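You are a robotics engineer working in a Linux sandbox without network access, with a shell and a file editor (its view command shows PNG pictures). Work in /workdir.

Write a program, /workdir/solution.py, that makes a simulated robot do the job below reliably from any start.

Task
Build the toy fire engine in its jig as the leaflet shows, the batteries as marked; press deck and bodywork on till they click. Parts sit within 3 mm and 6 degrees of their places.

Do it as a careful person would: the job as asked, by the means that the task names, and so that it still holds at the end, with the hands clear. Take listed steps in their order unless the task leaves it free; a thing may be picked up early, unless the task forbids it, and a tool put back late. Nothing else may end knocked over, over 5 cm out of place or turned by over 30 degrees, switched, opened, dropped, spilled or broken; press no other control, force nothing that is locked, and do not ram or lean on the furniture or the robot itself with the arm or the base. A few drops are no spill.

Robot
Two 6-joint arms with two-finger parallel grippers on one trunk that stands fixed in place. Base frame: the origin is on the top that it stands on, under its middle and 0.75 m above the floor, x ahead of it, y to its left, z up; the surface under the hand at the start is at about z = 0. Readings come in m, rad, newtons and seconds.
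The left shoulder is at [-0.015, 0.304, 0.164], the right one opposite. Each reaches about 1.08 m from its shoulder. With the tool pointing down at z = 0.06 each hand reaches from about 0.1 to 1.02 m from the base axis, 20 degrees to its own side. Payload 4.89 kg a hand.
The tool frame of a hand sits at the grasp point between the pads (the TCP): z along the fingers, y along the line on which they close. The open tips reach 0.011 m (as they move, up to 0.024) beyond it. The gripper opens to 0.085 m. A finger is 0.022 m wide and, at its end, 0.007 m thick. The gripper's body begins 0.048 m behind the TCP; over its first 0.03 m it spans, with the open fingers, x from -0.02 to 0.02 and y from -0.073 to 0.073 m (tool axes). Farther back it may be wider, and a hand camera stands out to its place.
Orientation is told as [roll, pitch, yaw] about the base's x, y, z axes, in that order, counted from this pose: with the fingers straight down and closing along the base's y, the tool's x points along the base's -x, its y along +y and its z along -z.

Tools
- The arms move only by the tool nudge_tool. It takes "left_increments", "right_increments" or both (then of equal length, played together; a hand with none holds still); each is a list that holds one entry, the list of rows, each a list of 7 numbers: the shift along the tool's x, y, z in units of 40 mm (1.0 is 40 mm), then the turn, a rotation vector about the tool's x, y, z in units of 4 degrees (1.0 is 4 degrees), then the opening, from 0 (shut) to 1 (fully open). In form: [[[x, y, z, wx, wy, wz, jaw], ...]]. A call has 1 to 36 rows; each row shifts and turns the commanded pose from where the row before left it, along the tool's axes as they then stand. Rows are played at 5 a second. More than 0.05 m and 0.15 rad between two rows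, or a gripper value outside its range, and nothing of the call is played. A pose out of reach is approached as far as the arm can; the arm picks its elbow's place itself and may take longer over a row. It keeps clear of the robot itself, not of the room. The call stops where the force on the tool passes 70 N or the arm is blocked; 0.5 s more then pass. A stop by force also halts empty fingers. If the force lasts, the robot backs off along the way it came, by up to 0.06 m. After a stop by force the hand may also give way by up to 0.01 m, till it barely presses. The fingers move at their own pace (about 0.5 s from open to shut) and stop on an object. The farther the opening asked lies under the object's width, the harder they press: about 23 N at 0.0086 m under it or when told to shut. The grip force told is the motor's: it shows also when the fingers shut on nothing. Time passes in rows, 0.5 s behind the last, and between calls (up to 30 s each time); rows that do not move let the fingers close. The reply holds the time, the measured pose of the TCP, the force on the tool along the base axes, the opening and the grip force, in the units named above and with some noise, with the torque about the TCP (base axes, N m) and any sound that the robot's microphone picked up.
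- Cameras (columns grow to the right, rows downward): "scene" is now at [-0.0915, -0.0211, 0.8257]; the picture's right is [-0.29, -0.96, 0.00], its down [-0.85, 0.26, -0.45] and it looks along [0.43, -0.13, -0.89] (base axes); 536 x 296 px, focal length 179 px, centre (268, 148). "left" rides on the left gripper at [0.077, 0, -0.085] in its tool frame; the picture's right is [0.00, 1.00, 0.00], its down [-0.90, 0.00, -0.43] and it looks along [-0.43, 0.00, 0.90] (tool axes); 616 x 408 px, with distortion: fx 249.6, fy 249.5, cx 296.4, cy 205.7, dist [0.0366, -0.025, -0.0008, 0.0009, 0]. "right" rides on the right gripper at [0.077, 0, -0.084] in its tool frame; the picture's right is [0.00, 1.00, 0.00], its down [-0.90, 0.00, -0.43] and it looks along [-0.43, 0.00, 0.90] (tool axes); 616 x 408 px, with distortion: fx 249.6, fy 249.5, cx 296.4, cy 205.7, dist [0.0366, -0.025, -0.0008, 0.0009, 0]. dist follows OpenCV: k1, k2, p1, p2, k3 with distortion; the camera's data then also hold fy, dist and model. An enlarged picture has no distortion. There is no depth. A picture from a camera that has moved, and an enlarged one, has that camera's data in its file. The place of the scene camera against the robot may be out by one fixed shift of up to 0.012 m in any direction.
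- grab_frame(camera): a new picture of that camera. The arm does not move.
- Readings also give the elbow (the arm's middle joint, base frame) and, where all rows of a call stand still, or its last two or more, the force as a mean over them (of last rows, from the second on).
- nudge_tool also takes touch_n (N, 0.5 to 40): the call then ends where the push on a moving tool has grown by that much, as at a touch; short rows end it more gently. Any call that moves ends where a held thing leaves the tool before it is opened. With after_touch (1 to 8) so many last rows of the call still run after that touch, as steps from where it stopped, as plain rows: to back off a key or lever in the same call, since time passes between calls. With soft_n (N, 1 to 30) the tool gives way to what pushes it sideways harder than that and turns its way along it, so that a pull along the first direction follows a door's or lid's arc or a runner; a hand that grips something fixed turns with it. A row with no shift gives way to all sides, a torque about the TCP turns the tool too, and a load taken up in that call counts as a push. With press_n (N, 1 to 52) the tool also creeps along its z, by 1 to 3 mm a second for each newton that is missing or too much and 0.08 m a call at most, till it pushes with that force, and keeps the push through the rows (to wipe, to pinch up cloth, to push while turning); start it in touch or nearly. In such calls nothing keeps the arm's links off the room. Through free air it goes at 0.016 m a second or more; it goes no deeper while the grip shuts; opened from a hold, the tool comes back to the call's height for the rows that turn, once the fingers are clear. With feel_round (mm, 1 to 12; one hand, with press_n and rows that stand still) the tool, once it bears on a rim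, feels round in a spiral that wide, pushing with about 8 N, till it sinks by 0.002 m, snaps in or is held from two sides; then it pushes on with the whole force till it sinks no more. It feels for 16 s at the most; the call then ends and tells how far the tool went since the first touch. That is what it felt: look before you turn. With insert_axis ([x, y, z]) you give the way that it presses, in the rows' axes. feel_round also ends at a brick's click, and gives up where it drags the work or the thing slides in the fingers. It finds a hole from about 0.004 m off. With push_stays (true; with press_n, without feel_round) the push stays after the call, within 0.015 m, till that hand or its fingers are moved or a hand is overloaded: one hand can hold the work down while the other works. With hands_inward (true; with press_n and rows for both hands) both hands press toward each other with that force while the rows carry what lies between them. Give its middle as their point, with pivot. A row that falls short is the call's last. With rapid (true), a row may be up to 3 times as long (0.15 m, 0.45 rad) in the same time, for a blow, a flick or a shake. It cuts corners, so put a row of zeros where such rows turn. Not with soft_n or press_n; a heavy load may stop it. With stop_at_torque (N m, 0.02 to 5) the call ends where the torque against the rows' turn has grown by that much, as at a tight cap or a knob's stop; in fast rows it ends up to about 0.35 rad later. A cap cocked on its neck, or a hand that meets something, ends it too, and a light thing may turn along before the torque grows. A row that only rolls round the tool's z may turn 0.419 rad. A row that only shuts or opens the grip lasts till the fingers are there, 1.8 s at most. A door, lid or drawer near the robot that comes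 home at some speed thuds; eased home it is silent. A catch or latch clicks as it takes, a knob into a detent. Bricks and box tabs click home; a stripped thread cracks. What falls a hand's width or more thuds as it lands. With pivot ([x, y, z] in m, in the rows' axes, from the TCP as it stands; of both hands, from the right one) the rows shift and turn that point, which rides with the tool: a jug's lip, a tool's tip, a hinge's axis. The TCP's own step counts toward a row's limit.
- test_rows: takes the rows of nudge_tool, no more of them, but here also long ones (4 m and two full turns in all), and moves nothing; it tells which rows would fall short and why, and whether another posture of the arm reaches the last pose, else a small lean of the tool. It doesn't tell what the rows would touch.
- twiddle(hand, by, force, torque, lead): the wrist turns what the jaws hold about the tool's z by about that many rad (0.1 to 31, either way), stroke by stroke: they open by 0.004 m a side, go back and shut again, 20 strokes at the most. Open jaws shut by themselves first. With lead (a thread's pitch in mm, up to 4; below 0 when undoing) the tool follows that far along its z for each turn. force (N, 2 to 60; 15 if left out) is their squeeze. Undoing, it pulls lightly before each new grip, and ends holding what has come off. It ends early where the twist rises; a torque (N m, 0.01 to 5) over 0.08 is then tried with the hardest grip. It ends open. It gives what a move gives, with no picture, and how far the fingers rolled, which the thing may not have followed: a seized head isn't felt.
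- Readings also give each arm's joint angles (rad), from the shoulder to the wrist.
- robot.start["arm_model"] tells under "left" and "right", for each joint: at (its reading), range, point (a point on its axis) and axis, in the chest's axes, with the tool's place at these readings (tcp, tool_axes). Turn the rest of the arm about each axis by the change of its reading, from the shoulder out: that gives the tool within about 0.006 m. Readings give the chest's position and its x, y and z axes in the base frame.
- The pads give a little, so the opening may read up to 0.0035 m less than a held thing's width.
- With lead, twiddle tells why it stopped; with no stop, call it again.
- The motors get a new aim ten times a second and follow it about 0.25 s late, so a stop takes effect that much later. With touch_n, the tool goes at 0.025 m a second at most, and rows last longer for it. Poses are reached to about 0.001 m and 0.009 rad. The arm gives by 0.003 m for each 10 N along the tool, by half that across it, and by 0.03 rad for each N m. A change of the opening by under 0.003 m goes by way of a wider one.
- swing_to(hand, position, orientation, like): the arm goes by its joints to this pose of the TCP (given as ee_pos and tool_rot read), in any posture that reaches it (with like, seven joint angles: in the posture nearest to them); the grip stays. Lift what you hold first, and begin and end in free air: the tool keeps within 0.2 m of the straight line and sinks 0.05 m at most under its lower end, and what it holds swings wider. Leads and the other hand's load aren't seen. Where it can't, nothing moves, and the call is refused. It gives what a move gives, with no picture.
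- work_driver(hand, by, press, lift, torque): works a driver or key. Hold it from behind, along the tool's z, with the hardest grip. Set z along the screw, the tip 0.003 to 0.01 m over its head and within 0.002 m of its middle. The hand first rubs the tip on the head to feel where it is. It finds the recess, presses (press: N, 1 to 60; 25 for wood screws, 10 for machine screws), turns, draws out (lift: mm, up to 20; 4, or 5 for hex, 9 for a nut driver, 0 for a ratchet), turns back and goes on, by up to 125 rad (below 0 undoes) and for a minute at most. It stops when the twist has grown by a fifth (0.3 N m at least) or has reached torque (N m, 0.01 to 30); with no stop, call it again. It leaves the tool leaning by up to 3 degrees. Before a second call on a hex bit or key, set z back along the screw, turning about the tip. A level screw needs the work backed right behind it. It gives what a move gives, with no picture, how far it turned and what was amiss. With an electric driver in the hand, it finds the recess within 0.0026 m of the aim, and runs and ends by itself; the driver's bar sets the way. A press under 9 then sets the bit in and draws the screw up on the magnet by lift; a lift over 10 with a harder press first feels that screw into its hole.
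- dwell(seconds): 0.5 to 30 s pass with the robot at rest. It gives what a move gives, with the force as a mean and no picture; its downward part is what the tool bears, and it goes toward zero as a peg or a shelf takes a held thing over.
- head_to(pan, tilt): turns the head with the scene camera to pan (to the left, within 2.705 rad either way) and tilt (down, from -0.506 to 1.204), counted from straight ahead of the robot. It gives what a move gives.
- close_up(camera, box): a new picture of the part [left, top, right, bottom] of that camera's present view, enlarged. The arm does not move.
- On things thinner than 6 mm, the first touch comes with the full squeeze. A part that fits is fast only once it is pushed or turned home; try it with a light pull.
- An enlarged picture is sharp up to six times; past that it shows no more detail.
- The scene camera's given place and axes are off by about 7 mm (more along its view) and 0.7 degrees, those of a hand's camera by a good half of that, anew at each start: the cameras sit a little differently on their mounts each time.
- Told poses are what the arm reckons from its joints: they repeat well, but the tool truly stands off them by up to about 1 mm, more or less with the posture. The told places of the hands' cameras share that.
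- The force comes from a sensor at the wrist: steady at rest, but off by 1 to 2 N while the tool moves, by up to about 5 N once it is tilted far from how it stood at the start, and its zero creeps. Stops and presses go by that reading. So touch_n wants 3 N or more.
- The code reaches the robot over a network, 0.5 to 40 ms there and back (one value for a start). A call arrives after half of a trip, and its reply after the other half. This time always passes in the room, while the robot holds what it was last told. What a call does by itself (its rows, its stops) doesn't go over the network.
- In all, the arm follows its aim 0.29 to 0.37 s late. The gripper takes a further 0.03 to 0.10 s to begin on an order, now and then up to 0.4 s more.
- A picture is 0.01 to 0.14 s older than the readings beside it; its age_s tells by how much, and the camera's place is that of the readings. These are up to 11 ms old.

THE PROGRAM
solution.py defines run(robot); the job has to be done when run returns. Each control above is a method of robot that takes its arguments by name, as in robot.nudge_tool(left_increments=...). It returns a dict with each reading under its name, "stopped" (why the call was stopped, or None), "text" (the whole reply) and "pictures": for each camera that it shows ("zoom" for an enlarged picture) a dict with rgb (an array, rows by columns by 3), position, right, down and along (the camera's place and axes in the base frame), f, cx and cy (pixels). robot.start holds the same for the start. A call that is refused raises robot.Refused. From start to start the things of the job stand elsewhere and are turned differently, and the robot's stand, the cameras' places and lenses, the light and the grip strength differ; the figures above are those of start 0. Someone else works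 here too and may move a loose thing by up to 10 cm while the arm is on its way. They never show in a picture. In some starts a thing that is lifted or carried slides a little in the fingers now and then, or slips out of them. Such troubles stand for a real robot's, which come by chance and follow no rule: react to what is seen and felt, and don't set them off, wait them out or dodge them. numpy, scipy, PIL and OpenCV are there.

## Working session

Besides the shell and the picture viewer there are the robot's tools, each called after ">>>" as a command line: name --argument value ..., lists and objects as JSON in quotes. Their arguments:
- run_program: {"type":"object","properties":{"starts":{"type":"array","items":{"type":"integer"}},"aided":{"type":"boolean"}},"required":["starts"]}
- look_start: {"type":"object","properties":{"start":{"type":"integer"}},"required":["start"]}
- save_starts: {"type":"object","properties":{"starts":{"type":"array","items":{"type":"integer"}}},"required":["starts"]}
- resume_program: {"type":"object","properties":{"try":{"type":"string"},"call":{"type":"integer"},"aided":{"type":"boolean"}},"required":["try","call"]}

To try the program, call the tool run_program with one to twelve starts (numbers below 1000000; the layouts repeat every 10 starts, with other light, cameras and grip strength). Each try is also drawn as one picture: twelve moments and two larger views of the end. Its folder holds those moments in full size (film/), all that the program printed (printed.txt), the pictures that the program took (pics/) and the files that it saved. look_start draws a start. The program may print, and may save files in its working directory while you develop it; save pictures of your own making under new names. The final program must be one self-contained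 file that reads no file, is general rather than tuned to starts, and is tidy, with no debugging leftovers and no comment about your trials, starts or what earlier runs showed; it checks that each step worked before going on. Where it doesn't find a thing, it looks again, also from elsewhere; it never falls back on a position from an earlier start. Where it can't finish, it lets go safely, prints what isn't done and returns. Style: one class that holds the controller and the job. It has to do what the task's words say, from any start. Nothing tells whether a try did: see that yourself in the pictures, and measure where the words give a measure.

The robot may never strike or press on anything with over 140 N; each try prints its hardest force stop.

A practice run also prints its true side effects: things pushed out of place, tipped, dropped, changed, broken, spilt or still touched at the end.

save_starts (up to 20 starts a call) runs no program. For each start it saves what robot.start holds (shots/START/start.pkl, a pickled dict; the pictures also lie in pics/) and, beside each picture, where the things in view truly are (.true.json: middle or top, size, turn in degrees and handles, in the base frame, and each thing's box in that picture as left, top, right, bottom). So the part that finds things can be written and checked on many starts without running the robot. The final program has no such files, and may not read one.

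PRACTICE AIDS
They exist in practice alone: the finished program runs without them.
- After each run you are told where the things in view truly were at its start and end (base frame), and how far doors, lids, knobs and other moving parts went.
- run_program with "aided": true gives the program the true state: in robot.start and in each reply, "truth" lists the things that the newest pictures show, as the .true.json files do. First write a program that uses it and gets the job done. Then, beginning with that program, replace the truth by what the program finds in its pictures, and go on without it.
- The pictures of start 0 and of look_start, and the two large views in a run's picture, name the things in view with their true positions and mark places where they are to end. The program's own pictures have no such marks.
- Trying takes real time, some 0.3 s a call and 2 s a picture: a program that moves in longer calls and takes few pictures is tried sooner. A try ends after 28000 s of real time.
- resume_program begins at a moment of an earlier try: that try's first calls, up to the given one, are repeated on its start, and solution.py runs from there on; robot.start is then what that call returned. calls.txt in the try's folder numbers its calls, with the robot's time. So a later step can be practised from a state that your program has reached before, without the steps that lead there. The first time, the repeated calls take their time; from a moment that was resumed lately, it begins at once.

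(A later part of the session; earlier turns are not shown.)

```bash
cd /workdir && cat src/e_arm.py
```

```text
# ---------------------------------------------------------------- the robot's build

SIDE = dict(left=1, right=-1)
DOWN = pose(turn=(0, PI, 0))
CAMERA = pose((.0767, 0, -.085), (0, -.445, 0)) @ flat(yaw=PI / 2)
JAW, RELEASE = 85, 5     # the full opening, and by how much more than its width a part is let go (mm)
PAD = 4                  # how far behind the fingertips a part is held (mm)
HOVER = 12 * MM          # how far above its guides a part is lined up
SHORT = 1.2 * MM         # how far above its place a part may be let go
LIMB = .062              # the room that the arm's links need round their middle lines


def other(hand):
    return 'left' if hand == 'right' else 'right'


def base_of(hand):
    return np.array([.06, .42 * SIDE[hand], 0])


def fingertip(width):
    """How far (mm) the tips reach beyond the TCP at this opening (mm)."""
    return np.sqrt(57 ** 2 - (width / 2 - 5.5) ** 2) - 32.6


@lru_cache(None)
def gripper(width):
    """The hand in its tool frame, at an opening in whole mm."""
    tip, half = fingertip(width), width / 2

    def slab(x, *outline):
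        return np.array([(s * x, y, z) for s in (1, -1) for y, z in outline], float)

    finger = [block(-11, 11, half, half + 7.5, tip - 37.5, tip),
              slab(8, (half + 7, tip - 5), (half + 14.5, tip - 11), (half + 14.5, tip - 45), (half + 7, tip - 45)),
              slab(14, (half + 4, tip - 40), (half + 16, tip - 38), (half + 32, tip - 52), (half + 31, tip - 64),
                   (73, -80), (66, -95), (30, -85)),
              slab(20, (half + 1, tip - 47), (half + 8, tip - 41), (half + 14, tip - 48), (19, -84), (6, -80))]
    body = [block(-20, 20, -22, 22, -78, -52), lathe(0, 0, [(38, -145), (38, -90), (30, -62)], sides=12),
            lathe(0, 0, [(45, -300), (45, -145)], sides=12)]
    return shape((BLACK, [half for solid in finger for half in mirrored(solid, y=True)] + body),
                 (DARK, [block(38, 100, -25, 25, -125, -95)]))


def grips(width, tips, xs=(0,), ys=(0,), yaws=(0,), lean=50, cost=0.):
    """Ways to hold a part, the best first, as the tool's pose in its frame. The fingertips come down to the
    height tips (mm), and the hand may lean (degrees)."""
    def hold(x, y, yaw, tilt):
        pads = flat(x * MM, y * MM, (tips + PAD * np.cos(tilt) + 11 * abs(np.sin(tilt))) * MM, yaw)
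        return pads @ pose(turn=(0, tilt, 0)) @ DOWN @ flat(z=(PAD - fingertip(width)) * MM)

    return [Record(width=width, lean=abs(tilt), hold=hold(x, y, *np.radians([yaw + flip, tilt])),
                   cost=cost + .4 * rank + (tilt / 10) ** 2 * .35 + .4 * bool(tilt))
            for rank, x in enumerate(xs) for y in ys for yaw in yaws for flip in (0, 180)
            for tilt in range(-lean, lean + 1, 10)]


# The grips that leave the fingers room where the part is put on.
GRIPS = dict(
    chassis=grips(56, 1.5, xs=(8, 28, -32, 46, -55)), axle=grips(14, 32.5, ys=(36, -36), lean=0),
    battery=grips(14, 4.3, xs=(0, 3, -3), lean=30), gearbox=grips(25.6, 8, xs=(-5, -25, 8)),
    deck=grips(56, 3, xs=(5, 28, 50)),
    reel=grips(26, 1.5, yaws=(90,)), seat=grips(40, 1.5) + grips(22, 1.5, yaws=(90,), cost=1),
    tank=grips(56, 20, xs=(0, 25, -20)), cab=grips(56, 26),
    turntable=grips(38, 1.5) + grips(38, 1.5, yaws=(45, 90, 135), cost=.4),
    lightbar=grips(14, 1.5, yaws=(90,)) + grips(44, 1.5, cost=.3), ladder=grips(26, 1.5, xs=(-40, -64, -15, 10)))

# Further ones, to fetch a part out of a tight spot.
SPARE_GRIPS = dict(
    chassis=grips(56, 1.5, xs=(75, -80, 115, -115), cost=3),
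    axle=grips(43.4, 15, ys=(36, -36), yaws=(90,), lean=0, cost=1) + grips(11.2, 17, yaws=(90,), lean=0, cost=2),
    battery=grips(14, 5.3, xs=(16, -16), lean=30, cost=1) + grips(50, 3, yaws=(90,), lean=30, cost=2),
    gearbox=grips(25.6, 13, xs=(-5, -45), cost=1) + grips(19.6, 10, xs=(45,), cost=2),
    deck=grips(56, 11, xs=(5, -35, 50, -75, 85, -115, 115), cost=2), reel=grips(26, 10, cost=1),
    seat=grips(40, 7, cost=1) + grips(7, 20, xs=(-7.5,), yaws=(90,), cost=2),
    tank=grips(56, 34, xs=(0, 30, -30, 58, -58), cost=1), cab=grips(62, 30, yaws=(90,), cost=1) + grips(56, 42, cost=1),
    turntable=grips(38, 7, yaws=(0, 45, 90, 135), cost=1), lightbar=grips(14, 7, ys=(0, 14, -14), yaws=(90,), cost=1),
    ladder=grips(26, 5, xs=(-10, 30, -70, 70), cost=2))


def pinches(width, across, *centres, depths=(6, 1, -3), yaws=(0,)):
    """Ways to hold a part between two faces from any side: the pads close along that axis of it, and the tips
    reach so deep beyond one of these points (mm)."""
    axis = dict(x=flat(yaw=PI / 2), y=flat(), z=pose(turn=(PI / 2, 0, 0)))[across]
    return [Record(width=width, cost=4 + .7 * rank, hold=flat(*np.multiply(centre, MM), np.radians(yaw)) @ axis
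                   @ pose(turn=(0, angle, 0)) @ flat(yaw=flip) @ flat(z=(depth - fingertip(width)) * MM))
            for centre in centres for yaw in yaws for angle in np.arange(36) * PI / 18 for flip in (0, PI)
            for rank, depth in enumerate(depths)]


# Those for a part that has fallen over.
PINCHES = dict(
    chassis=pinches(56, 'y', (120, 0, 4), (-120, 0, 4)) + pinches(8.8, 'z', (10, 26, 4.4), (10, -26, 4.4), depths=(5,)),
    axle=pinches(43.4, 'x', (0, 36, 21.7), (0, -36, 21.7), depths=(6,)), battery=pinches(14, 'y', (0, 0, 7)),
    gearbox=(pinches(25.6, 'y', (-48, 0, 10)) + pinches(19.6, 'y', (48, 0, 10))
             + pinches(21.4, 'z', (0, 5, 10.7), (0, -5, 10.7), depths=(4, 0))),
    deck=pinches(56, 'y', (115, 0, 10), (-115, 0, 10)) + pinches(21, 'z', (0, 18, 10.5), (0, -18, 10.5), depths=(4,)),
    reel=pinches(26, 'y', (0, 0, 9.8)), seat=pinches(40, 'y', (-2, 0, 10)) + pinches(22, 'x', (0, 0, 9)),
    tank=pinches(56, 'y', (50, 0, 22), (-50, 0, 22)) + pinches(44, 'z', (0, 16, 22), (0, -16, 22), depths=(4,)),
    cab=pinches(56, 'y', (0, 0, 26), depths=(-6,)) + pinches(62, 'x', (0, 0, 22), depths=(-6,)),
    turntable=pinches(38, 'y', (0, 0, 7), yaws=range(0, 180, 20)),
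    lightbar=pinches(44, 'y', (0, 0, 7), depths=(3, 0, -2)) + pinches(14, 'x', (0, 0, 7)),
    ladder=pinches(26, 'y', (-72, 0, 6), (72, 0, 6)) + pinches(12, 'z', (-45, 9, 6), (-45, -9, 6), depths=(4, 1)))


def above_mat(tool, *widths):
    return all(moved(tool, gripper(round(width)).corners)[:, 2].min() > .7 * MM for width in widths)


def least_tilt(body, hold, width):
    """A part's pose on the mat, as nearly upright as the hand that holds it so can put it; None if it cannot."""
    axis, lean = np.cross(hold[:3, 2], (0, 0, -1)) + 1e-9, np.arccos(np.clip(-hold[2, 2], -1, 1))
    for steepest in np.radians([70, 60, 50, 40]):
        lie = pose(turn=axis / norm(axis) * max(lean - steepest, 0))
        corner = body.corners[np.argmin(moved(lie, body.corners)[:, 2])]
        lie = shifted(lie, corner * (1, 1, 0) - moved(lie, corner))
        if above_mat(lie @ hold, width, width + RELEASE):
            return lie
    return None


def column(radius, z0, z1, x=0, y=0):
    return lathe(x, y, [(radius, z0), (radius, z1)], sides=16)


MAST = shape((DARK, [column(54, 0, 100, -5), block(-70, 30, -40, 40, 100, 800)]))
WALL = shape((GREY, [block(730, 800, -1500, 1500, 0, 1500)]))      # the hands never work beyond the bench's back
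MAST_AXIS = np.array([[(-.02, 0, 0)], [(-.02, 0, .8)]])
FOOT = shape((DARK, [column(76, 0, 25), column(63, 25, 230)]))
SHOULDER = shape((DARK, [column(62, 0, 210)]))
UPPER_ARM, FOREARM = (shape((GREY, [column(radius, -radius, length + radius)]))
                      for radius, length in ((62, 425), (50, 392)))


def posture(hand, tools):
    """How the arm stands for each of these tool poses, with its elbow up."""
    top = base_of(hand) + (0, 0, .164)
    wrist = tools[:, :3, 3] - .242 * tools[:, :3, 2] - top
    radius = norm(wrist[:, :2], axis=1)
    heading = np.arctan2(wrist[:, 1], wrist[:, 0]) + SIDE[hand] * np.arcsin(np.minimum(.134 / radius, 1))
    ahead = np.column_stack([np.cos(heading), np.sin(heading), 0 * heading])
    across = np.cross((0, 0, 1), ahead)
    link = np.cross(tools[:, :3, 2], across)
    link /= norm(link, axis=1)[:, None]
    out, up = ((wrist - .1 * link) * ahead).sum(1), (wrist - .1 * link)[:, 2]
    span = np.hypot(out, up)
    lift = np.arctan2(up, out) + np.arccos(np.clip((.425 ** 2 - .392 ** 2 + span ** 2) / (.85 * span), -1, 1))
    elbow = top + .425 * (np.cos(lift)[:, None] * ahead + np.outer(np.sin(lift), (0, 0, 1)))
    inward = -.138 * SIDE[hand] * across
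    return Record(heading=heading, radius=radius, span=span, lift=lift, top=top, inward=inward, elbow=elbow,
                  wrist=top + out[:, None] * ahead + np.outer(up, (0, 0, 1)),
                  roll=np.arctan2(-(link * tools[:, :3, 1]).sum(1), -(link * tools[:, :3, 0]).sum(1)))


def to_segment(points, a, b):
    """Distances from the points (n x k x 3) to one segment for each n."""
    a, b = np.broadcast_arrays(a, b)
    way, points = (b - a)[:, None], points - a[:, None]
    along = np.clip((points * way).sum(-1) / (way * way).sum(-1), 0, 1)
    return norm(points - along[..., None] * way, axis=-1)


def arm_allows(hand, tools, width=None, load=None):
    """Whether the arm reaches all the poses and stays off the robot itself, with the hand so far open (mm) and
    with these points (tool frame) as its load."""
    tools = np.array(tools)
    arm = posture(hand, tools)
    if not ((arm.radius > .16) & (arm.span > .155) & (arm.span < .8) & (arm.lift < 3.1)
            & (np.abs(arm.roll) < 2.98) & (np.abs(arm.heading) < 2.9)).all():
        return False
    if width is None:
        return True
    shoulder, points = arm.top + arm.inward, gripper(round(width)).outline[::7]
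    own, mast = [(base_of(hand)[None], arm.top), (arm.top, shoulder), (shoulder, arm.elbow + arm.inward)], MAST_AXIS
    tests = [(points, .09, own), (points, .091, [mast]), (CAMERA[None, :3, 3], .1, [(arm.elbow, arm.wrist)]),
             *([] if load is None else [(load[::3], .074, own)])]
    return all(to_segment(swept(tools, points).reshape(len(tools), -1, 3), *link).min() > room
               for points, room, links in tests for link in links)


def limbs_clear(hand, tools, scene):
    """Whether the arm's links and the rim of its shoulder stay off the bench and the scene at these tool poses."""
    tools = np.array(tools)
    arm = posture(hand, tools)
    chain = [arm.top + 1.15 * arm.inward, arm.elbow + arm.inward, arm.elbow, arm.wrist, arm.wrist + arm.inward,
             tools[:, :3, 3] - .242 * tools[:, :3, 2]]
    points = np.concatenate([np.linspace(a, b, 7).reshape(-1, 3) for a, b in zip(chain, chain[1:])])
    rim = np.concatenate([arm.top + 1.42 * arm.inward + np.cross(arm.inward, (0, 0, .326 * np.sin(angle)))
                          - (0, 0, .045 * np.cos(angle)) for angle in np.linspace(-1.2, 1.2, 9)])
    return points[:, 2].min() > LIMB and gap(points, scene, LIMB) >= LIMB and gap(rim, scene, .02) >= .02


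def laid_along(a, b):
    """A pose at a whose z axis points at b."""
    way = (b - a) / norm(b - a)
    axis = np.cross((0, 0, 1), way) + 1e-9
    return pose(a, axis / norm(axis) * np.arccos(way[2]))


def arm_scene(hand, tool, width):
    """The whole arm as a scene of (shape, pose)."""
    arm = posture(hand, tool[None])
    inward, elbow = arm.inward[0], arm.elbow[0]
    return [(FOOT, pose(base_of(hand))), (SHOULDER, laid_along(arm.top, arm.top + inward)),
            (UPPER_ARM, laid_along(arm.top + inward, elbow + inward)), (FOREARM, laid_along(elbow, arm.wrist[0])),
            (gripper(round(width)), tool)]


def aside(hand, bearing):
    """A pose for the idle hand, high up and so far round its base to the outer side."""
    return pose(base_of(hand)) @ flat(yaw=bearing * SIDE[hand]) @ flat(.42, 0, .36) @ DOWN


def viewpoint(target, distance, yaw, slant=0., toward=0.):
    """The tool's pose whose camera looks at the target, its sight slanted from the vertical to the heading toward."""
    tilt = pose(turn=(slant * np.sin(toward), -slant * np.cos(toward), 0))
    return pose(target) @ tilt @ flat(z=distance, yaw=yaw + PI / 2) @ pose(turn=(PI, 0, 0)) @ inv(CAMERA)


# ---------------------------------------------------------------- paths (lists of tool poses, one for each row)

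def line(a, b, step=.04, turn=.13):
    """The poses after a, up to b."""
    count = int(max(norm((b - a)[:3, 3]) / step, norm(turn_of(inv(a) @ b)) / turn)) + 1
    return [between(a, b, (k + 1) / count) for k in range(count)]


def leg(a, b):
    return line(a, b, .03) if norm(a - b) > 1e-4 else []


def raised(tool, height):
    return shifted(tool, (0, 0, height))


def backed(tool, height):
    """The tool drawn up by this height, in the plane of its pads."""
    way = (0, 0, 1) - tool[2, 1] * tool[:3, 1]
    return shifted(tool, way * height / max(way[2], .5))


def swing(hand, a, b, radius):
    """From a to b, straight where that keeps the radius from the arm's base, and never rolling through its stop."""
    base, arm = base_of(hand), posture(hand, np.array([a, b]))
    ends = np.array([a[:3, 3], b[:3, 3]]) - base
    bearing, far = np.arctan2(ends[:, 1], ends[:, 0]), norm(ends[:, :2], axis=1)
    yaw = arm.heading + arm.roll + wrap(np.array([yaw_of(a), yaw_of(b)]) - arm.heading - arm.roll)
    tilts = [flat(yaw=-turn) @ shifted(end, -end[:3, 3]) for turn, end in zip(yaw, (a, b))]
    u = np.linspace(0, 1, 400)
    arc = min(abs(bearing[1] - bearing[0]), 2.8) / PI
    chord = np.sinc(arc) / ((1 - u) * np.sinc((1 - u) * arc) / far[0] + u * np.sinc(u * arc) / far[1])
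    angle = np.interp(u, (0, 1), bearing)
    xy = np.maximum(chord, radius)[:, None] * np.column_stack([np.cos(angle), np.sin(angle)])
    bend = turn_of(inv(tilts[0]) @ tilts[1])
    effort = np.maximum(np.hypot(norm(np.diff(xy, axis=0), axis=1), (ends[1, 2] - ends[0, 2]) / 399) / .044,
                        (abs(yaw[1] - yaw[0]) + norm(bend)) / 399 / .135)
    effort = np.concatenate([[0], np.cumsum(effort + 1e-9)])
    path = [flat(np.interp(v, u, xy[:, 0]) + base[0], np.interp(v, u, xy[:, 1]) + base[1],
                 np.interp(v, (0, 1), ends[:, 2]), np.interp(v, (0, 1), yaw)) @ tilts[0] @ pose(turn=bend * v)
            for v in np.interp(np.linspace(0, effort[-1], int(effort[-1]) + 2), effort, u)]
    return leg(a, path[0]) + path[1:] + leg(path[-1], b)


def swept(tools, points):
    tools = np.array(tools)
    return (points @ tools[:, :3, :3].transpose(0, 2, 1) + tools[:, None, :3, 3]).reshape(-1, 3)


def shaft_gap(tool, width, height, scene):
    """The room round the hand as it comes down to this pose from that height above it."""
    points = gripper(round(width)).outline
    least = gap(moved(tool, points), scene, 6 * MM)
    return least and gap(swept([backed(tool, z) for z in np.arange(0, height, .008) + .008], points), scene, least)


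def route(hand, start, goal, scene, width, load=None):
    """A path up, over and down that keeps the hand, so far open (mm), and the points of its load (tool frame)
    clear of the scene; None if there is none."""
    points = gripper(round(width)).outline
    points = points if load is None else np.concatenate([points, load])
    below = max(tool[2, 3] - moved(tool, points)[:, 2].min() for tool in (start, goal))
    for margin, height in itertools.product((10 * MM, 3 * MM), (.07, .1, .135, .2)):
        a, b = (raised(tool, max(height + below - tool[2, 3], 0)) for tool in (start, goal))
        for radius, front in ((0, 0), (.27, 0), (.33, 0), (0, .23), (.39, 0), (.33, .23)):
            c, d = (shifted(tool, (max(front - tool[0, 3], 0) * (front and abs(tool[1, 3]) < .3), 0, 0))
                    for tool in (a, b))
            up, over, down = leg(start, a), leg(a, c) + swing(hand, c, d, radius) + leg(d, b), leg(b, goal)
            checked = up[1:] + over + down
            if not (arm_allows(hand, checked, width, load) and limbs_clear(hand, checked, scene)):
                continue
            halves = [shifted(q, (p - q)[:3, 3] / 2) for p, q in zip([a, *over], over)]
            if gap(swept(over + halves, points), scene, margin) >= margin:
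                return up + up[-1:] + over + (over[-1:] + down if down else [])
    return None
```

```bash
cd /workdir && cat dev/harness.py dev/mk.py /tmp/lib.py /tmp/sub.py; cat src/a_geom.py
```

```text
# practice harness: logs calls, draws fits, keeps states for resume_program
import sys,pickle,time,os,traceback,glob as _glob
LOG=open('log.txt','w')
def log(*a): print(*a,file=LOG,flush=True)
def say(*a): log(*a); print(*a)
def r1(v,n=1): return np.round(np.asarray(v,float),n).tolist()
def ptxt(m): return f"({m[0,3]/MM:.1f},{m[1,3]/MM:.1f},{m[2,3]/MM:.1f} y{np.degrees(yaw_of(m)):.1f})"
NAME={id(v):k for k,v in SHAPES.items()}
CUR=Record(n=0,b=None,depth=0,truth=None,ref=None,drop=False,close=[]); RNG=np.random.default_rng()
def overlay(view,body,place,others,col):
    if not hasattr(view,'no'): return
    if getattr(view,'im',None) is None: view.im=(255*(view.rgb/255.)**.7).astype(np.uint8)
    e=visible_edges(view,body,place,others,4)
    for a in np.round(project(view,moved(place,e.points))).astype(int): view.im[a[1],a[0]]=col
    cv2.imwrite(f'fit_{view.no:03d}.png',view.im[...,::-1])
_fit,_recognise=fit,recognise
def fit(views,body,place,spread,others=(),pivot=np.eye(4),*a,**k):
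    new,q=_fit(views,body,place,spread,others,pivot,*a,**k)
    if not CUR.depth:
        ref=CUR.ref if CUR.ref is not None and id(body) in NAME else place
        d=inv(ref@pivot)@new@pivot
        log('   fit',*[getattr(v,'no','-') for v in views],NAME.get(id(body),'engine'),'d',r1(d[:3,3]/MM),r1(np.degrees(turn_of(d))),'q %.2f'%q)
        for v in views: overlay(v,body,new,others,(255,0,255) if id(body) in NAME else (0,255,255))
    return new,q
TN={'chassis':'chassis','wheel axle':'axle','drive gearbox':'gearbox','penlight battery':'battery','bench seat':'seat','hose reel':'reel','deck':'deck','cab':'cab','light bar':'lightbar','tank body':'tank','turntable':'turntable','ladder':'ladder'}
def truth(label,kind,place,axes=None):
    S=SHAPES[kind]; c=moved(place,(S.low+S.high)/2); T=[t for t in CUR.truth or [] if TN.get(t['name'])==kind]
    if T:
        t=min(T,key=lambda t:norm(t['centre']-c)); R=(place if axes is None else axes)[:3,:3]
        log('   TRUE',label,kind,r1((t['centre']-c)@R/MM),'yaw',r1((t['yaw']-np.degrees(yaw_of(place))+90)%180-90),'tilt',t['tilt'])
def recognise(view,kind,place,others=(),*a,**k):
    CUR.depth+=1; new,q=_recognise(view,kind,place,others,*a,**k); CUR.depth-=1
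    if CUR.b.verbose: log('   rec',getattr(view,'no','-'),kind,ptxt(place),'->',ptxt(new),'q %.2f'%q); overlay(view,SHAPES[kind],new,others,(255,0,255))
    return new,q
DROPPED=set()
class Dev(FireEngineBuilder):
    verbose=True; last_stop=None
    def __init__(s,robot): super().__init__(robot); CUR.b=s; s.t0=time.time()
    def call(s,name,**k):
        CUR.n+=1; r=super().call(name,**k); CUR.truth=r.get('truth') or CUR.truth; s.last_stop=r.get('stopped') or s.last_stop
        hand='left' if 'left_increments' in k else 'right' if 'right_increments' in k else k.get('camera') or k.get('hand') or s.active or 'right'
        extra=' | '.join(l for l in r['text'].split('\n') if l and not l.startswith(('t:','left_','right_','chest','head pan','left joints','right joints','The pictures','pictures','stops so far')))
        if 'leant' in extra or 'its limit' in extra or 'pop' in extra: print(CUR.n,extra[:90])
        if name=='test_rows':
            if 'in reach' not in extra: log(CUR.n,name,extra[:300])
        elif name in('close_up','grab_frame'):
            log(CUR.n,name,hand); pickle.dump(dict(pic=list(r['pictures'].values())[0],mount=s.mount.get(hand),tool=s.tool(hand) if hand in SIDE else None,width=s.width(hand) if hand in SIDE else 0,hand=hand,truth=r.get('truth'),jig=s.jig,built=s.built,loose=s.loose,step=s.step.name,now={a:b for a,b in s.now.items() if a!='pictures'}),open(f'pic_{CUR.n:03d}.pkl','wb'))
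        else:
            rows=k.get(hand+'_increments',[[]])[0]; opt={a:(r1(b,2) if a=='insert_axis' else b) for a,b in k.items() if 'increments' not in a}
            log(CUR.n,'t%.1f'%r['t'],name[:5],hand[0],len(rows),opt or '',ptxt(s.tool(hand)),'F',r1(r[hand+'_force']),'w%.1f'%s.width(hand),'g%.0f'%r[hand+'_grasp_force'],extra[:260].replace('the force on the tool changed by as much as was asked; the commanded pose now lies on the row\'s line, as far along as the tool got','TOUCH'))
        return r
    def close_up(s,*a,**k): v=super().close_up(*a,**k); v.no=CUR.n; return v
    def frame(s,*a,**k): v=super().frame(*a,**k); v.no=CUR.n; return v
    def identify(s,views,kind,*a,**k):
        s.verbose=False; f=super().identify(views,kind,*a,**k); s.verbose=True
        log('  identify',kind,[ptxt(p) for p in f]); return f
    def calibrate(s,hand):
        new=hand not in s.mount; ok=super().calibrate(hand)
        if new: log('  calibrate',hand,ok,*((r1(s.mount[hand][:3,3]/MM),r1(np.degrees(turn_of(s.mount[hand])),2),ptxt(s.jig)) if ok else ()))
        return ok
    def set_in(s,plan,put):
        n=CUR.n; ok=super().set_in(plan,put); d=s.tool(s.active)[:3,3]-put[:3,3]; log('  SET',s.step.name,ok,r1(d/MM),'calls',CUR.n-n)
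        if CUR.n-n>3: say('set_in',s.step.name,ok,n,CUR.n-n)
        return ok
    def relay(s,part):
        t=time.time(); f=fallen_over(part); r=super().relay(part)
        if f or not r: say('relay',part.kind,'fallen' if f else '',r,CUR.n)
        return r
    def pick(s,plan):
        log(f"  PICK {plan.part.kind} {plan.hand} cost {plan.cost:.1f} lean {np.degrees(np.arccos(min(1,-take_of(plan)[2,2]))):.0f} room {plan.room/MM:.1f} at {ptxt(plan.part.pose)} goal {ptxt(plan.goal)} tilt {np.degrees(norm(turn_of(plan.lie))):.0f} w {plan.width}")
        nb=len(plan.part.barred); ok=super().pick(plan)
        if not ok and len(plan.part.barred)>nb: say('pick failed',plan.part.kind,CUR.n)
        return ok
    def carry(s,plan):
        key=(s.step.name,len(s.built)); CUR.drop=RNG.random()<DROP and key not in DROPPED; mine=CUR.drop
        if mine: DROPPED.add(key)
        s.last_stop=None; ok=super().carry(plan); CUR.drop=False
        if not ok and not mine: say('carry failed',plan.part.kind,CUR.n,str(s.last_stop)[-60:-20])
        return ok
    def line_up(s,plan):
        CUR.ref=held=s.tool(plan.hand)@inv(plan.hold); old=plan.hold; r=super().line_up(plan); CUR.ref=None
        if plan.hold is not old: d=old@inv(plan.hold); say('slid',s.step.name,CUR.n,r1(d[:3,3]/MM),r1(np.degrees(turn_of(d))))
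        truth('held',plan.part.kind,held,flat(yaw=yaw_of(plan.hold@np.eye(4))+yaw_of(held))); return r
    def look_at(s,hand,part):
        r=super().look_at(hand,part); truth('loose',part.kind,part.pose); return r
    def read_marks(s):
        r=super().read_marks(); log('  marks',r,s.plus_forward); return r
    def put_back(s,plan): say('put back',plan.part.kind,CUR.n); super().put_back(plan)
    def press(s,step,*a): n=s.not_fast(); r=super().press(step,*a); say('pressed',step.name,r,n,'->',s.not_fast(),CUR.n); return r
    def check(s,part):
        r=super().check(part); truth('seated',s.step.kind,s.seat_of(s.step) if r is None else s.jig@r)
        if r is None: say('check failed',s.step.name,CUR.n)
        return r
    def search_for(s,kind,views,hints=()):
        n=CUR.n; known=s.things(); T=[t for t in CUR.truth or [] if TN.get(t['name'])==kind]; CUR.close=[]
        CUR.depth+=1; ok=super().search_for(kind,views,hints); CUR.depth-=1
        p=s.loose[-1].pose if ok else None; T=[t for t in CUR.truth or [] if TN.get(t['name'])==kind] or T
        pickle.dump(dict(kind=kind,views=[v.no for v in views],close=[v.no for v in CUR.close],known=[(NAME[id(b)],m) for b,m in known],fixed=s.fixed,truth=T,found=p,hints=hints),open(f'search_{n:03d}.pkl','wb'))
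        if ok:
            c=middle_of(SHAPES[kind],p); t=min(T,key=lambda t:norm(t['centre']-c)) if T else None
            say('found',kind,n,ptxt(p),'up',r1(p[2,:3],2),*(('err',r1((t['centre']-c)/MM,0),'yaw',t['yaw'],'tilt',t['tilt']) if t else ()))
            for v in CUR.close: overlay(v,SHAPES[kind],p,s.things(s.loose[-1]),(255,0,255))
        else: say('NOT found',kind,n,[(t['centre'],t['tilt']) for t in T])
        return ok
    def look_round(s,*a): v=super().look_round(*a); CUR.close=CUR.close+v if CUR.depth else v; return v
    def survey(s): say('survey',CUR.n) if s.loose or len(s.built)>1 else 0; super().survey()
    def play(s,hand,path,still=0,**k):
        if CUR.drop:
            CUR.drop=False; n=int(RNG.integers(2,len(path)+1)); tilt=pose(turn=RNG.normal(size=3)*(.04,.08,.04)*(n<len(path)-3))
            head=path[:n-1]+[path[n-1]@tilt]; head=line(s.aim[hand],head[0],.05,.14)+[q for a,c in zip(head,head[1:]) for q in line(a,c,.05,.14)]
            tail=[q@tilt for q in (path[n:n+2]+[path[min(n+1,len(path)-1)]]*3)[:3]]; rows=s.rows(hand,head+tail)
            for r in rows[-4:]: r[6]=min(1,(s.width(hand)+8)/JAW)
            for i in range(0,len(rows),36): s.call('nudge_tool',**{hand+'_increments':[rows[i:i+36]]})
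            s.aim[hand]=s.tool(hand); say(f'DROP {s.step.name} {n}/{len(path)} call {CUR.n}'); return 'dropped'
        return super().play(hand,path,still,**k)
    def keep(s):
        d={k:v for k,v in vars(s).items() if k not in('robot','now')}
        pickle.dump(d,open(f'state_{CUR.n:03d}.pkl','wb'))
    def put_on(s,step):
        if step.name in s.built: return True
        log(f'== {step.name} (call {CUR.n}, t {s.now["t"]:.0f}, wall {time.time()-s.t0:.0f})'); s.keep()
        if STOP_AT==step.name: return False
        return super().put_on(step)
    def prepare(s):
        log(f'== prepare (call {CUR.n}, t {s.now["t"]:.0f}, wall {time.time()-s.t0:.0f})'); s.keep(); super().prepare()
def run(robot):
    b=Dev(robot)
    try:
        if RESUME:
            vars(b).update(pickle.load(open(RESUME,'rb'))); b.t0=time.time(); CUR.n=int(RESUME[-7:-4]); b.step=[s for s in STEPS if s.name==b.step.name][0]
            exec(AFTER,dict(globals(),b=b))
        else: b.build()
    except Exception: log(traceback.format_exc()); print(traceback.format_exc()[-700:])
    say('calls',CUR.n,'t',b.now['t'],'wall %.0f'%(time.time()-b.t0))
"""mk.py final | dev [resume=FILE] [stop=STEP] [after=CODE]"""
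import sys,glob
src=''.join(open(f).read() for f in sorted(glob.glob('/workdir/src/*.py')))
if sys.argv[1]=='dev':
    o=dict(a.split('=',1) for a in sys.argv[2:]); r=o.get('resume')
    after=o.get('after','all(b.put_on(s) for s in STEPS)')
    if after.endswith('.py'): after=open(after).read()
    src+=f"\n\nRESUME={('/workdir/'+r) if r else None!r}\nSTOP_AT={o.get('stop')!r}\nDROP={o.get('drop',0)}\nAFTER={after!r}\n"+open('/workdir/dev/harness.py').read()
compile(src,'solution.py','exec'); open('/workdir/solution.py','w').write(src); print(len(src.splitlines()),'lines')
H='right'
def heard(): return ' '.join(l for l in b.now['text'].splitlines() if l.startswith('heard'))
def zs():
    b.call('grab_frame',camera=H); return [(t['name'][:4],round(t['centre'][2]*1000),t['tilt']) for t in CUR.truth if t['name'] in('ladder','turntable','tank body')]
def place(name): return b.jig@b.built[name].pose if name in b.built else b.seat_of([s for s in STEPS if s.name==name][0])
def push(name,forces,top=None,w=0):
    x,y,z=top or TOPS[name][0]; spot=min((place(name)@g.hold for g in grips(w,z,(x,),(y,),(0,),0)),key=lambda t:norm(t-b.aim[H]))
    b.travel(H,raised(spot,.04),w); b.move(H,raised(spot,4*MM),still=1); out=[]
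    for f in forces:
        b.move(H,raised(spot,-(2+f/2)*MM),touch_n=f,step=.0005); out.append((f,r1((b.tool(H)[2,3]-spot[2,3])/MM),heard()))
    b.move(H,raised(spot,.04),still=1); say('push',name,out,heard(),zs())
def pull(name,forces,grip,rise=4,back=2.5):
    take=min((place(name)@g.hold for g in grip),key=lambda t:norm(t-b.aim[H])); w=grip[0].width; out=[]
    b.travel(H,raised(take,.05),w+12); b.move(H,take,touch_n=4,still=1); b.set_jaw(H,w+3); b.set_jaw(H,w-10); out.append(heard())
    for f in forces:
        st=b.move(H,raised(take,(rise+f/3)*MM),step=.001,touch_n=f); out.append((f,r1((b.tool(H)[2,3]-take[2,3])/MM),bool(st),heard()))
        if not st or 'pop' in heard(): break
    z=zs()
    if b.tool(H)[2,3]-take[2,3]>back*MM: b.move(H,raised(take,back*MM),step=.001,still=1)
    out.append(heard()); b.set_jaw(H,w+6); out.append(heard()); b.move(H,raised(take,.05)); say('pull',name,out,z,zs())
TT=grips(38,2,lean=0); LD=grips(26,2.5,xs=(-64,),lean=0)
def bring(short):
    plan=b.direct_plan(b.lying(b.step.kind)[0]); assert b.pick(plan) and b.carry(plan); put=b.line_up(plan)
    b.move(H,raised(put,10*MM),still=1); st=b.move(H,raised(put,short*MM),touch_n=3,step=.001,still=1); say('bring',r1((b.tool(H)[2,3]-put[2,3])/MM),bool(st),heard()); b.let_go(plan,.04); say(heard(),zs())
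def sub(f,a,b):
    f='/workdir/'+f; s=open(f).read(); assert s.count(a)==1,(f,a,s.count(a)); open(f,'w').write(s.replace(a,b))
import itertools
from copy import copy
from functools import lru_cache
from types import SimpleNamespace as Record

import cv2
import numpy as np
from numpy.linalg import inv, norm
from scipy.optimize import least_squares
from scipy.spatial import ConvexHull
from scipy.spatial.transform import Rotation

MM = 1e-3
PI = np.pi
QUARTER = np.array([[0, 1], [-1, 0]])


# ---------------------------------------------------------------- poses (4 x 4 matrices)

def pose(xyz=(0, 0, 0), turn=(0, 0, 0)):
    m = np.eye(4)
    m[:3, :3] = cv2.Rodrigues(np.array(turn, float))[0]
    m[:3, 3] = xyz
    return m


def twist(six):
    return pose(six[:3], six[3:])


def flat(x=0., y=0., z=0., yaw=0.):
    return pose((x, y, z), (0, 0, yaw))


def moved(m, points):
    return np.asarray(points) @ m[:3, :3].T + m[:3, 3]


def turn_of(m):
    return cv2.Rodrigues(np.ascontiguousarray(m[:3, :3]))[0].ravel()


def yaw_of(m):
    """Heading of a part or of the tool, told by its y axis."""
    return np.arctan2(-m[0, 1], m[1, 1])


def wrap(angle):
    return (angle + PI) % (2 * PI) - PI


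def shifted(m, xyz):
    return pose(xyz) @ m


def between(a, b, share):
    return shifted(a @ pose(turn=turn_of(inv(a) @ b) * share), (b - a)[:3, 3] * share)


# ---------------------------------------------------------------- shapes from convex solids (mm)

def block(x0, x1, y0, y1, z0, z1, bevel=0., drop=None):
    """A box; its top edges are bevelled inward by bevel (one figure, or one for each side)."""
    b = np.broadcast_to(bevel, 4)
    drop = b.max() if drop is None else drop
    points = list(itertools.product((x0, x1), (y0, y1), (z0, z1 - drop)))
    if drop:
        points += itertools.product((x0 + b[0], x1 - b[1]), (y0 + b[2], y1 - b[3]), (z1,))
    return np.array(points, float)


def rounded(x0, x1, y0, y1, z0, z1, c):
    """A box with all its edges chamfered by c."""
    corners = np.array(list(itertools.product((x0, x1), (y0, y1), (z0, z1))), float)
    inward = np.sign(corners.mean(0) - corners) * c
    return np.concatenate([corners + inward * (1 - axis) for axis in np.eye(3)])


def lathe(a, b, profile, axis='z', sides=24):
    """A turned solid round an axis through (a, b), from its (radius, height) profile."""
    t = np.arange(sides) * 2 * PI / sides
    points = np.concatenate([np.stack([a + r * np.cos(t), b + r * np.sin(t), np.full(sides, float(h))], 1)
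                             for r, h in profile])
    return points[:, {'z': [0, 1, 2], 'y': [0, 2, 1], 'x': [2, 0, 1]}[axis]]


def peg(x, y, z0, z1, radius, tip=1.):
    return lathe(x, y, [(radius, z0), (radius, z1 - 1.5 * tip), (radius - tip, z1)], sides=18)


def mirrored(solid, x=False, y=False):
    return [solid * (sx, sy, 1) for sx in (1, -1)[:1 + x] for sy in (1, -1)[:1 + y]]


def along_edges(edges, spacing):
    return np.concatenate([np.linspace(a, b, int(norm(b - a) / spacing) + 2)[:-1] for a, b in edges])


def convex(corners, colour):
    """A convex solid (in m) with its face planes, its edges and the normals of the faces beside each edge."""
    corners = corners * MM
    hull = ConvexHull(corners)
    eq = hull.equations
    pairs = [(i, j, k) for i, beside in enumerate(hull.neighbors) for j, k in enumerate(beside)
             if k > i and eq[i, :3] @ eq[k, :3] < .9999]
    return Record(corners=corners, colour=colour,
                  planes=eq[np.unique(np.round(eq, 5) + 0., axis=0, return_index=True)[1]],
                  edges=np.array([corners[np.delete(hull.simplices[i], j)] for i, j, _ in pairs]),
                  flanks=np.array([eq[[i, k], :3] for i, _, k in pairs]))


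def shape(*groups):
    """A rigid thing from (colour, [corners of a convex solid in mm, ...]) groups."""
    solids = [convex(corners, colour) for colour, group in groups for corners in group]
    corners = np.concatenate([solid.corners for solid in solids])
    edges = np.concatenate([solid.edges for solid in solids])
    outline = np.concatenate([corners, along_edges(edges, 5 * MM)])
    return Record(solids=solids, corners=corners, low=corners.min(0), high=corners.max(0), edges=edges,
                  boxes=np.array([(solid.corners.min(0), solid.corners.max(0)) for solid in solids]),
                  flanks=np.concatenate([solid.flanks for solid in solids]),
                  outline=outline[np.unique(np.round(outline / (4 * MM)), axis=0, return_index=True)[1]])


def middle_of(body, place):
    return moved(place, (body.low + body.high) / 2)


def joined(scene):
    """One shape from several (shape, pose)."""
    return shape(*[(solid.colour, [moved(place, solid.corners) / MM]) for body, place in scene
                   for solid in body.solids])


def within(points, low, high):
    return points[np.flatnonzero(cv2.inRange(points[None], low, high))]


def gap(points, scene, limit):
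    """The least distance from the points to a scene of (shape, pose); limit where all are farther."""
    for body, place in scene:
        middle = middle_of(body, place)
        half = np.abs(place[:3, :3]) @ (body.high - body.low) / 2 + limit
        near = within(points, middle - half, middle + half)
        if not len(near):
            continue
        near = (near - place[:3, 3]) @ place[:3, :3]
        boxes = body.boxes + [[-limit], [limit]]
        for index in np.flatnonzero(((boxes[:, 0] < near.max(0)) & (boxes[:, 1] > near.min(0))).all(1)):
            planes, close = body.solids[index].planes, within(near, *boxes[index])
            limit = np.maximum((planes[:, :3] @ close.T + planes[:, 3:]).max(0),
                               norm(close - np.clip(close, *body.boxes[index]), axis=1)).min(initial=limit)
            if not limit:
                return 0.
    return limit
```

```bash
cd /workdir && for s in 0 3 4; do echo "#### $s"; awk '/^== deck/,/^== left reel/' runs/014_start$s/log.txt | grep -E "touch_n|SET|heard" | tail -8 | cut -c1-220; awk '/^== tank/,0' runs/014_start$s/log.txt | grep -E "^==|SET|heard" | cut -c1-220; done; cat runs/016*/printed.txt runs/017*/printed.txt runs/018*/printed.txt | cut -c1-260
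```

```text
#### 0
215 t311.5 nudge r 3 {'touch_n': 4} (193.5,-705.9,22.7 y-59.9) F [-0.1, -0.4, 0.0] w72.0 g0 
220 t319.0 nudge r 2 {'touch_n': 6} (275.6,-284.2,77.7 y-89.9) F [-0.2, -0.2, -0.6] w56.0 g22 
221 t322.4 nudge r 14 {'touch_n': 5} (275.6,-284.4,54.0 y-89.9) F [0.0, -0.4, -2.9] w56.0 g22 heard: snap | stopped in row 14 (right hand): TOUCH
== tank (call 289, t 400, wall 603)
329 t452.7 nudge r 7 {'touch_n': 5} (275.7,-272.9,91.8 y90.0) F [-0.4, -0.1, 0.4] w56.0 g20 heard: snap | stopped in row 7 (right hand): TOUCH
== cab (call 337, t 458, wall 693)
349 t483.1 nudge r 23 {'touch_n': 5} (275.4,-380.4,98.7 y-90.0) F [0.3, -0.1, -2.1] w56.0 g20 heard: snap | stopped in row 23 (right hand): TOUCH
== turntable (call 357, t 489, wall 745)
369 t509.9 nudge r 7 {'touch_n': 5} (275.7,-222.4,121.5 y90.2) F [-0.9, -1.4, 0.6] w38.0 g21 heard: snap | stopped in row 7 (right hand): TOUCH
== lightbar (call 377, t 516, wall 788)
389 t538.1 nudge r 7 {'touch_n': 5} (275.5,-392.1,130.5 y-0.3) F [-0.3, -1.1, 0.4] w14.0 g23 heard: snap | stopped in row 7 (right hand): TOUCH
== ladder (call 397, t 544, wall 830)
409 t563.1 nudge r 7 {'touch_n': 5} (275.9,-251.2,136.3 y-89.6) F [-0.5, 0.0, 0.4] w26.0 g22 heard: snap | stopped in row 7 (right hand): TOUCH
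#### 3
231 t316.4 nudge l 3 {'touch_n': 4} (224.7,-344.0,26.1 y-106.1) F [0.6, 1.0, 1.1] w72.0 g0 
236 t323.4 nudge l 2 {'touch_n': 6} (276.7,19.4,80.7 y-90.1) F [0.6, -0.1, -0.5] w56.0 g42 
237 t326.9 nudge l 14 {'touch_n': 5} (276.0,19.7,57.5 y-90.0) F [-1.0, -0.4, -1.4] w56.0 g41 heard: snap | stopped in row 14 (left hand): TOUCH
== tank (call 307, t 426, wall 608)
319 t448.0 nudge l 8 {'touch_n': 5} (275.7,24.4,91.3 y-89.8) F [0.1, 0.1, 0.3] w56.0 g38 heard: snap | stopped in row 8 (left hand): TOUCH
== cab (call 327, t 454, wall 646)
341 t487.5 nudge r 23 {'touch_n': 5} (274.9,-80.2,98.6 y-90.1) F [-0.2, 0.6, 0.7] w56.0 g38 heard: snap | stopped in row 23 (right hand): TOUCH
== turntable (call 349, t 494, wall 701)
361 t512.8 nudge r 7 {'touch_n': 5} (275.2,76.5,120.8 y-44.9) F [-0.3, 0.1, 0.8] w38.0 g39 heard: snap | stopped in row 7 (right hand): TOUCH
== lightbar (call 369, t 519, wall 747)
394 t551.1 nudge r 16 {'touch_n': 10} (275.9,-92.7,143.3 y89.8) F [-0.8, -0.2, 1.8] w0.0 g34 heard: snap | stopped in row 5 (right hand): TOUCH
== ladder (call 401, t 556, wall 804)
413 t575.4 nudge r 7 {'touch_n': 5} (275.4,48.9,136.4 y89.8) F [-0.2, 0.0, 1.4] w26.0 g39 heard: snap, pop | stopped in row 7 (right hand): TOUCH
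#### 4
209 t278.8 nudge r 3 {'touch_n': 4} (354.0,-632.4,22.8 y-84.0) F [0.0, -0.1, 0.8] w72.5 g0 
214 t285.7 nudge r 2 {'touch_n': 6} (275.6,-285.6,78.1 y-90.3) F [0.3, 0.5, -0.1] w56.1 g40 
215 t289.1 nudge r 14 {'touch_n': 5} (275.9,-284.8,54.2 y-90.3) F [-0.3, 0.6, -0.1] w56.1 g40 heard: snap | stopped in row 14 (right hand): TOUCH
== tank (call 301, t 410, wall 625)
314 t436.0 nudge r 7 {'touch_n': 5} (276.0,-270.7,94.8 y90.0) F [0.0, 0.4, -1.0] w56.1 g38 heard: snap | stopped in row 7 (right hand): TOUCH
== cab (call 322, t 442, wall 671)
334 t465.6 nudge r 23 {'touch_n': 5} (275.4,-380.2,97.8 y-90.4) F [-0.3, -0.5, 1.5] w56.1 g38 heard: snap | stopped in row 23 (right hand): TOUCH
== turntable (call 342, t 472, wall 720)
354 t490.0 nudge r 7 {'touch_n': 5} (276.1,-223.8,120.8 y-90.0) F [-0.5, 0.2, 1.1] w38.1 g40 heard: snap | stopped in row 7 (right hand): TOUCH
== lightbar (call 362, t 496, wall 765)
374 t512.9 nudge r 7 {'touch_n': 5} (275.8,-392.3,130.5 y-0.0) F [-0.6, -0.8, -0.8] w13.9 g38 heard: snap | stopped in row 7 (right hand): TOUCH
== ladder (call 382, t 519, wall 804)
394 t536.3 nudge r 7 {'touch_n': 5} (276.1,-251.3,136.0 y-90.1) F [0.1, 0.0, 1.5] w26.0 g36 heard: snap, pop | stopped in row 7 (right hand): TOUCH
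after pop rose 5.8 [-0.2, 0.0, 0.1] 6 1
[-0.2, 0.2, 0.5]
6 1
416 heard: pop | stopped in row 5 (right hand): the force on the tool changed by as much as wa
pressed ladder True 1 -> 1 418
True 7 2
after press rose 5.9 [-0.2, -0.4, -0.2] 7 2
[0.0, -0.5, -0.4]
7 2
calls 427 t 581.8 wall 52
387 heard: pop | stopped in row 8 (right hand): the force on the tool changed by as much as wa
push turntable [(6, 0.1, ''), (14, -0.1, 'heard: pop'), (28, -0.1, '')]  [('tank', 81, 0), ('turn', 108, 0), ('ladd', 6, 0)]
pull turntable ['', (3, 4.3, False, ''), '', ''] [('tank', 85, 0), ('turn', 112, 0), ('ladd', 6, 0)] [('tank', 82, 0), ('turn', 109, 0), ('ladd', 6, 0)]
push turntable [(3, 0.2, ''), (4, -0.0, ''), (6, -0.1, ''), (14, -0.2, ''), (28, -0.2, '')]  [('tank', 81, 0), ('turn', 108, 0), ('ladd', 6, 0)]
pull turntable ['', (3, 4.3, False, ''), '', ''] [('tank', 86, 0), ('turn', 113, 0), ('ladd', 6, 0)] [('tank', 82, 0), ('turn', 109, 0), ('ladd', 6, 0)]
bring 2.7 False 
 [('tank', 82, 0), ('turn', 109, 0), ('ladd', 119, 0)]
push ladder [(3, 1.5, 'heard: snap'), (4, 0.9, ''), (6, -0.0, '')]  [('tank', 81, 0), ('turn', 108, 0), ('ladd', 116, 0)]
pull ladder ['', (3, 4.0, False, ''), '', ''] [('tank', 85, 0), ('turn', 112, 0), ('ladd', 120, 0)] [('tank', 82, 0), ('turn', 109, 0), ('ladd', 117, 0)]
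push ladder [(6, -0.2, ''), (14, -0.2, ''), (28, -0.3, '')]  [('tank', 81, 0), ('turn', 108, 0), ('ladd', 116, 0)]
pull ladder ['', (3, 4.6, False, ''), '', ''] [('tank', 85, 0), ('turn', 112, 0), ('ladd', 120, 0)] [('tank', 82, 0), ('turn', 109, 0), ('ladd', 117, 0)]
calls 476 t 635.6 wall 181
387 heard: pop | stopped in row 9 (right hand): the force on the tool changed by as much as wa
push turntable [(6, -0.2, ''), (9, -0.3, 'heard: pop'), (12, -0.3, ''), (16, -0.2, '')]  [('tank', 81, 0), ('turn', 108, 0), ('ladd', 6, 0)]
push tank [(3, -0.0, ''), (5, -0.1, 'heard: snap'), (8, -0.1, ''), (11, -0.1, '')]  [('tank', 81, 0), ('turn', 108, 0), ('ladd', 6, 0)]
406 heard: pop | stopped in row 4 (right hand): the force on the tool changed by as much as wa
pull turntable ['', (3, 0.5, True, 'heard: pop'), 'heard: pop', ''] [('tank', 81, 0), ('turn', 109, 0), ('ladd', 6, 0)] [('tank', 81, 0), ('turn', 110, 0), ('ladd', 6, 0)]
push turntable [(3, 1.0, ''), (5, -0.2, 'heard: snap')]  [('tank', 81, 0), ('turn', 108, 0), ('ladd', 6, 0)]
push tank [(3, -0.1, ''), (5, -0.1, '')]  [('tank', 81, 0), ('turn', 108, 0), ('ladd', 6, 0)]
slid ladder 435 [-1.3, 0.0, -10.2] [0.0, 8.5, -0.0]
bring 2.5 False 
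 [('tank', 81, 0), ('turn', 108, 0), ('ladd', 118, 0)]
448 heard: pop | stopped in row 11 (right hand): the force on the tool changed by as much as w
push ladder [(3, 0.8, 'heard: snap'), (5, 0.2, ''), (7, 0.2, ''), (9, 0.2, ''), (12, 0.1, 'heard: pop'), (16, 0.1, '')]  [('tank', 81, 0), ('turn', 108, 0), ('ladd', 116, 0)]
pull ladder ['', (3, 4.4, False, ''), '', ''] [('tank', 85, 0), ('turn', 112, 0), ('ladd', 120, 0)] [('tank', 82, 0), ('turn', 109, 0), ('ladd', 117, 0)]
push ladder [(3, 0.6, ''), (5, 0.5, '')]  [('tank', 82, 0), ('turn', 109, 0), ('ladd', 117, 0)]
push turntable [(3, 0.6, ''), (5, 0.3, '')]  [('tank', 82, 0), ('turn', 109, 0), ('ladd', 117, 0)]
push tank [(3, 1.2, ''), (5, -0.1, 'heard: snap')]  [('tank', 81, 0), ('turn', 108, 0), ('ladd', 116, 0)]
489 heard: pop | stopped in row 4 (right hand): the force on the tool changed by as much as wa
pull ladder ['', (3, 1.2, True, 'heard: pop'), 'heard: pop', ''] [('tank', 81, 0), ('turn', 109, 0), ('ladd', 117, 0)] [('tank', 81, 0), ('turn', 110, 1), ('ladd', 117, 1)]
500 heard: pop | stopped in row 11 (right hand): the force on the tool changed by as much as w
push lightbar [(5, -0.1, ''), (7, -0.1, ''), (9, -0.1, ''), (12, -0.2, 'heard: pop'), (16, -0.2, '')]  [('tank', 81, 0), ('turn', 110, 1), ('ladd', 117, 1)]
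push cab [(3, 0.2, 'heard: snap'), (5, 0.2, ''), (9, 0.2, ''), (16, 0.1, '')]  [('tank', 81, 0), ('turn', 110, 1), ('ladd', 117, 1)]
5 5
calls 512 t 693.9 wall 290
```

```bash
cd /workdir && cat runs/*/log.txt | grep -o "heard: [^|]*" | sed 's/ *$//' | sort | uniq -c | sort -rn; grep -h -B3 -A3 "pop" runs/014_start{6,7}/log.txt | cut -c1-200 | head -80
```

```text
     50 heard: snap
      8 heard: pop
      5 heard: snap, pop
      1 heard: thud
      1 heard: snap, pop, snap
      1 heard: snap')]  [('tank', 81, 0), ('turn', 108, 0), ('ladd', 6, 0)]
      1 heard: snap')]  [('tank', 81, 0), ('turn', 108, 0), ('ladd', 116, 0)]
      1 heard: snap'), (8, -0.1, ''), (11, -0.1, '')]  [('tank', 81, 0), ('turn', 108, 0), ('ladd', 6, 0)]
      1 heard: snap'), (5, 0.2, ''), (9, 0.2, ''), (16, 0.1, '')]  [('tank', 81, 0), ('turn', 110, 1), ('ladd', 117, 1)]
      1 heard: snap'), (5, 0.2, ''), (7, 0.2, ''), (9, 0.2, ''), (12, 0.1, 'heard: pop'), (16, 0.1, '')]  [('tank', 81, 0), ('turn', 108, 0), ('ladd', 116, 0)]
      1 heard: snap'), (4, 0.9, ''), (6, -0.0, '')]  [('tank', 81, 0), ('turn', 108, 0), ('ladd', 116, 0)]
      1 heard: pop'), (28, -0.1, '')]  [('tank', 81, 0), ('turn', 108, 0), ('ladd', 6, 0)]
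      1 heard: pop'), (16, -0.2, '')]  [('tank', 81, 0), ('turn', 110, 1), ('ladd', 117, 1)]
      1 heard: pop'), (12, -0.3, ''), (16, -0.2, '')]  [('tank', 81, 0), ('turn', 108, 0), ('ladd', 6, 0)]
      1 heard: pop'), 'heard: pop', ''] [('tank', 81, 0), ('turn', 109, 0), ('ladd', 6, 0)] [('tank', 81, 0), ('turn', 110, 0), ('ladd', 6, 0)]
      1 heard: pop'), 'heard: pop', ''] [('tank', 81, 0), ('turn', 109, 0), ('ladd', 117, 0)] [('tank', 81, 0), ('turn', 110, 1), ('ladd', 117, 1)]
   TRUE held ladder [-0.1, 0.5, -0.3] yaw -0.5 tilt 0
399 t538.4 nudge r 2 {'touch_n': 6} (275.9,-250.5,145.2 y91.0) F [0.1, -0.3, 0.3] w26.1 g40 
  NOTE ladder entry [-0.0, -0.3, 10.0] F [0.1, -0.3, 0.3]
400 t540.5 nudge r 7 {'touch_n': 5} (275.9,-250.1,135.6 y91.1) F [-0.4, -0.4, 0.8] w26.1 g41 heard: snap, pop | stopped in row 7 (right hand): TOUCH
  NOTE ladder down [-0.0, 0.1, 0.4] F [-0.4, -0.4, 0.8]
401 t541.5 nudge r 1  (275.2,-250.7,135.7 y91.0) F [-0.3, -0.8, 0.4] w30.8 g0 
402 t542.7 nudge r 3  (275.4,-250.6,177.9 y91.0) F [-0.4, -0.2, -0.5] w30.8 g0 
--
   TRUE held lightbar [-0.2, 0.0, -1.3] yaw 0.0 tilt 1
466 t712.1 nudge r 2 {'touch_n': 6} (275.0,-593.0,138.7 y-0.5) F [-0.5, -0.3, 1.0] w14.0 g20 
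  NOTE lightbar entry [0.2, -0.0, 9.0] F [-0.5, -0.3, 1.0]
467 t714.0 nudge r 7 {'touch_n': 5} (275.0,-593.0,132.0 y-0.5) F [0.0, 0.5, 2.1] w14.0 g19 heard: snap, pop | stopped in row 7 (right hand): TOUCH
  NOTE lightbar down [0.2, -0.0, 2.3] F [0.0, 0.5, 2.1]
468 t715.1 nudge r 1  (275.0,-593.1,132.0 y-0.5) F [-0.5, 0.0, 1.1] w18.8 g0 
469 t716.4 nudge r 3  (275.1,-593.0,172.9 y-0.5) F [-0.1, 0.3, 0.0] w18.8 g0 
--
   TRUE seated lightbar [0.8, 0.3, 0.3] yaw 0.4 tilt 0
== ladder (call 475, t 720, wall 964)
  PICK ladder right cost 0.9 lean 0 room 6.0 at (277.9,-911.7,0.0 y-21.8) goal (275.7,-491.3,110.0 y-89.9)
477 t724.8 nudge r 13  (219.3,-889.0,94.9 y-21.7) F [-0.8, -0.1, 0.9] w42.3 g0 the right upper arm leant on something, up to 36 N | heard: pop | hardest press of base, trunk or arm so far: 32 N
478 close_up right
   rec 478 ladder (277.9,-911.7,0.0 y-21.8) -> (277.5,-911.9,0.1 y-21.9) q 0.63
   TRUE loose ladder [-0.4, -0.3, -0.2] yaw -0.1 tilt 0
--
   TRUE held ladder [-0.2, -0.3, -4.9] yaw -0.3 tilt 4
486 t737.0 nudge r 2 {'touch_n': 6} (275.4,-427.1,144.5 y-89.7) F [0.1, -0.3, 0.7] w26.0 g20 hardest press of base, trunk or arm so far: 32 N
  NOTE ladder entry [-0.5, 0.4, 9.3] F [0.1, -0.3, 0.7]
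487 t739.0 nudge r 7 {'touch_n': 5} (275.8,-427.4,135.8 y-89.7) F [-0.4, -0.3, 1.7] w26.0 g20 heard: snap, pop, snap | hardest press of base, trunk or arm so far: 32 N | stopped in row 7 (right hand):
  NOTE ladder down [-0.1, 0.1, 0.6] F [-0.4, -0.3, 1.7]
488 t740.2 nudge r 1  (275.8,-427.4,135.8 y-89.7) F [-0.4, -0.2, 0.9] w30.8 g0 hardest press of base, trunk or arm so far: 32 N
489 t741.5 nudge r 3  (275.7,-427.2,177.9 y-89.7) F [-0.2, 0.1, 0.0] w30.8 g0 hardest press of base, trunk or arm so far: 32 N
```

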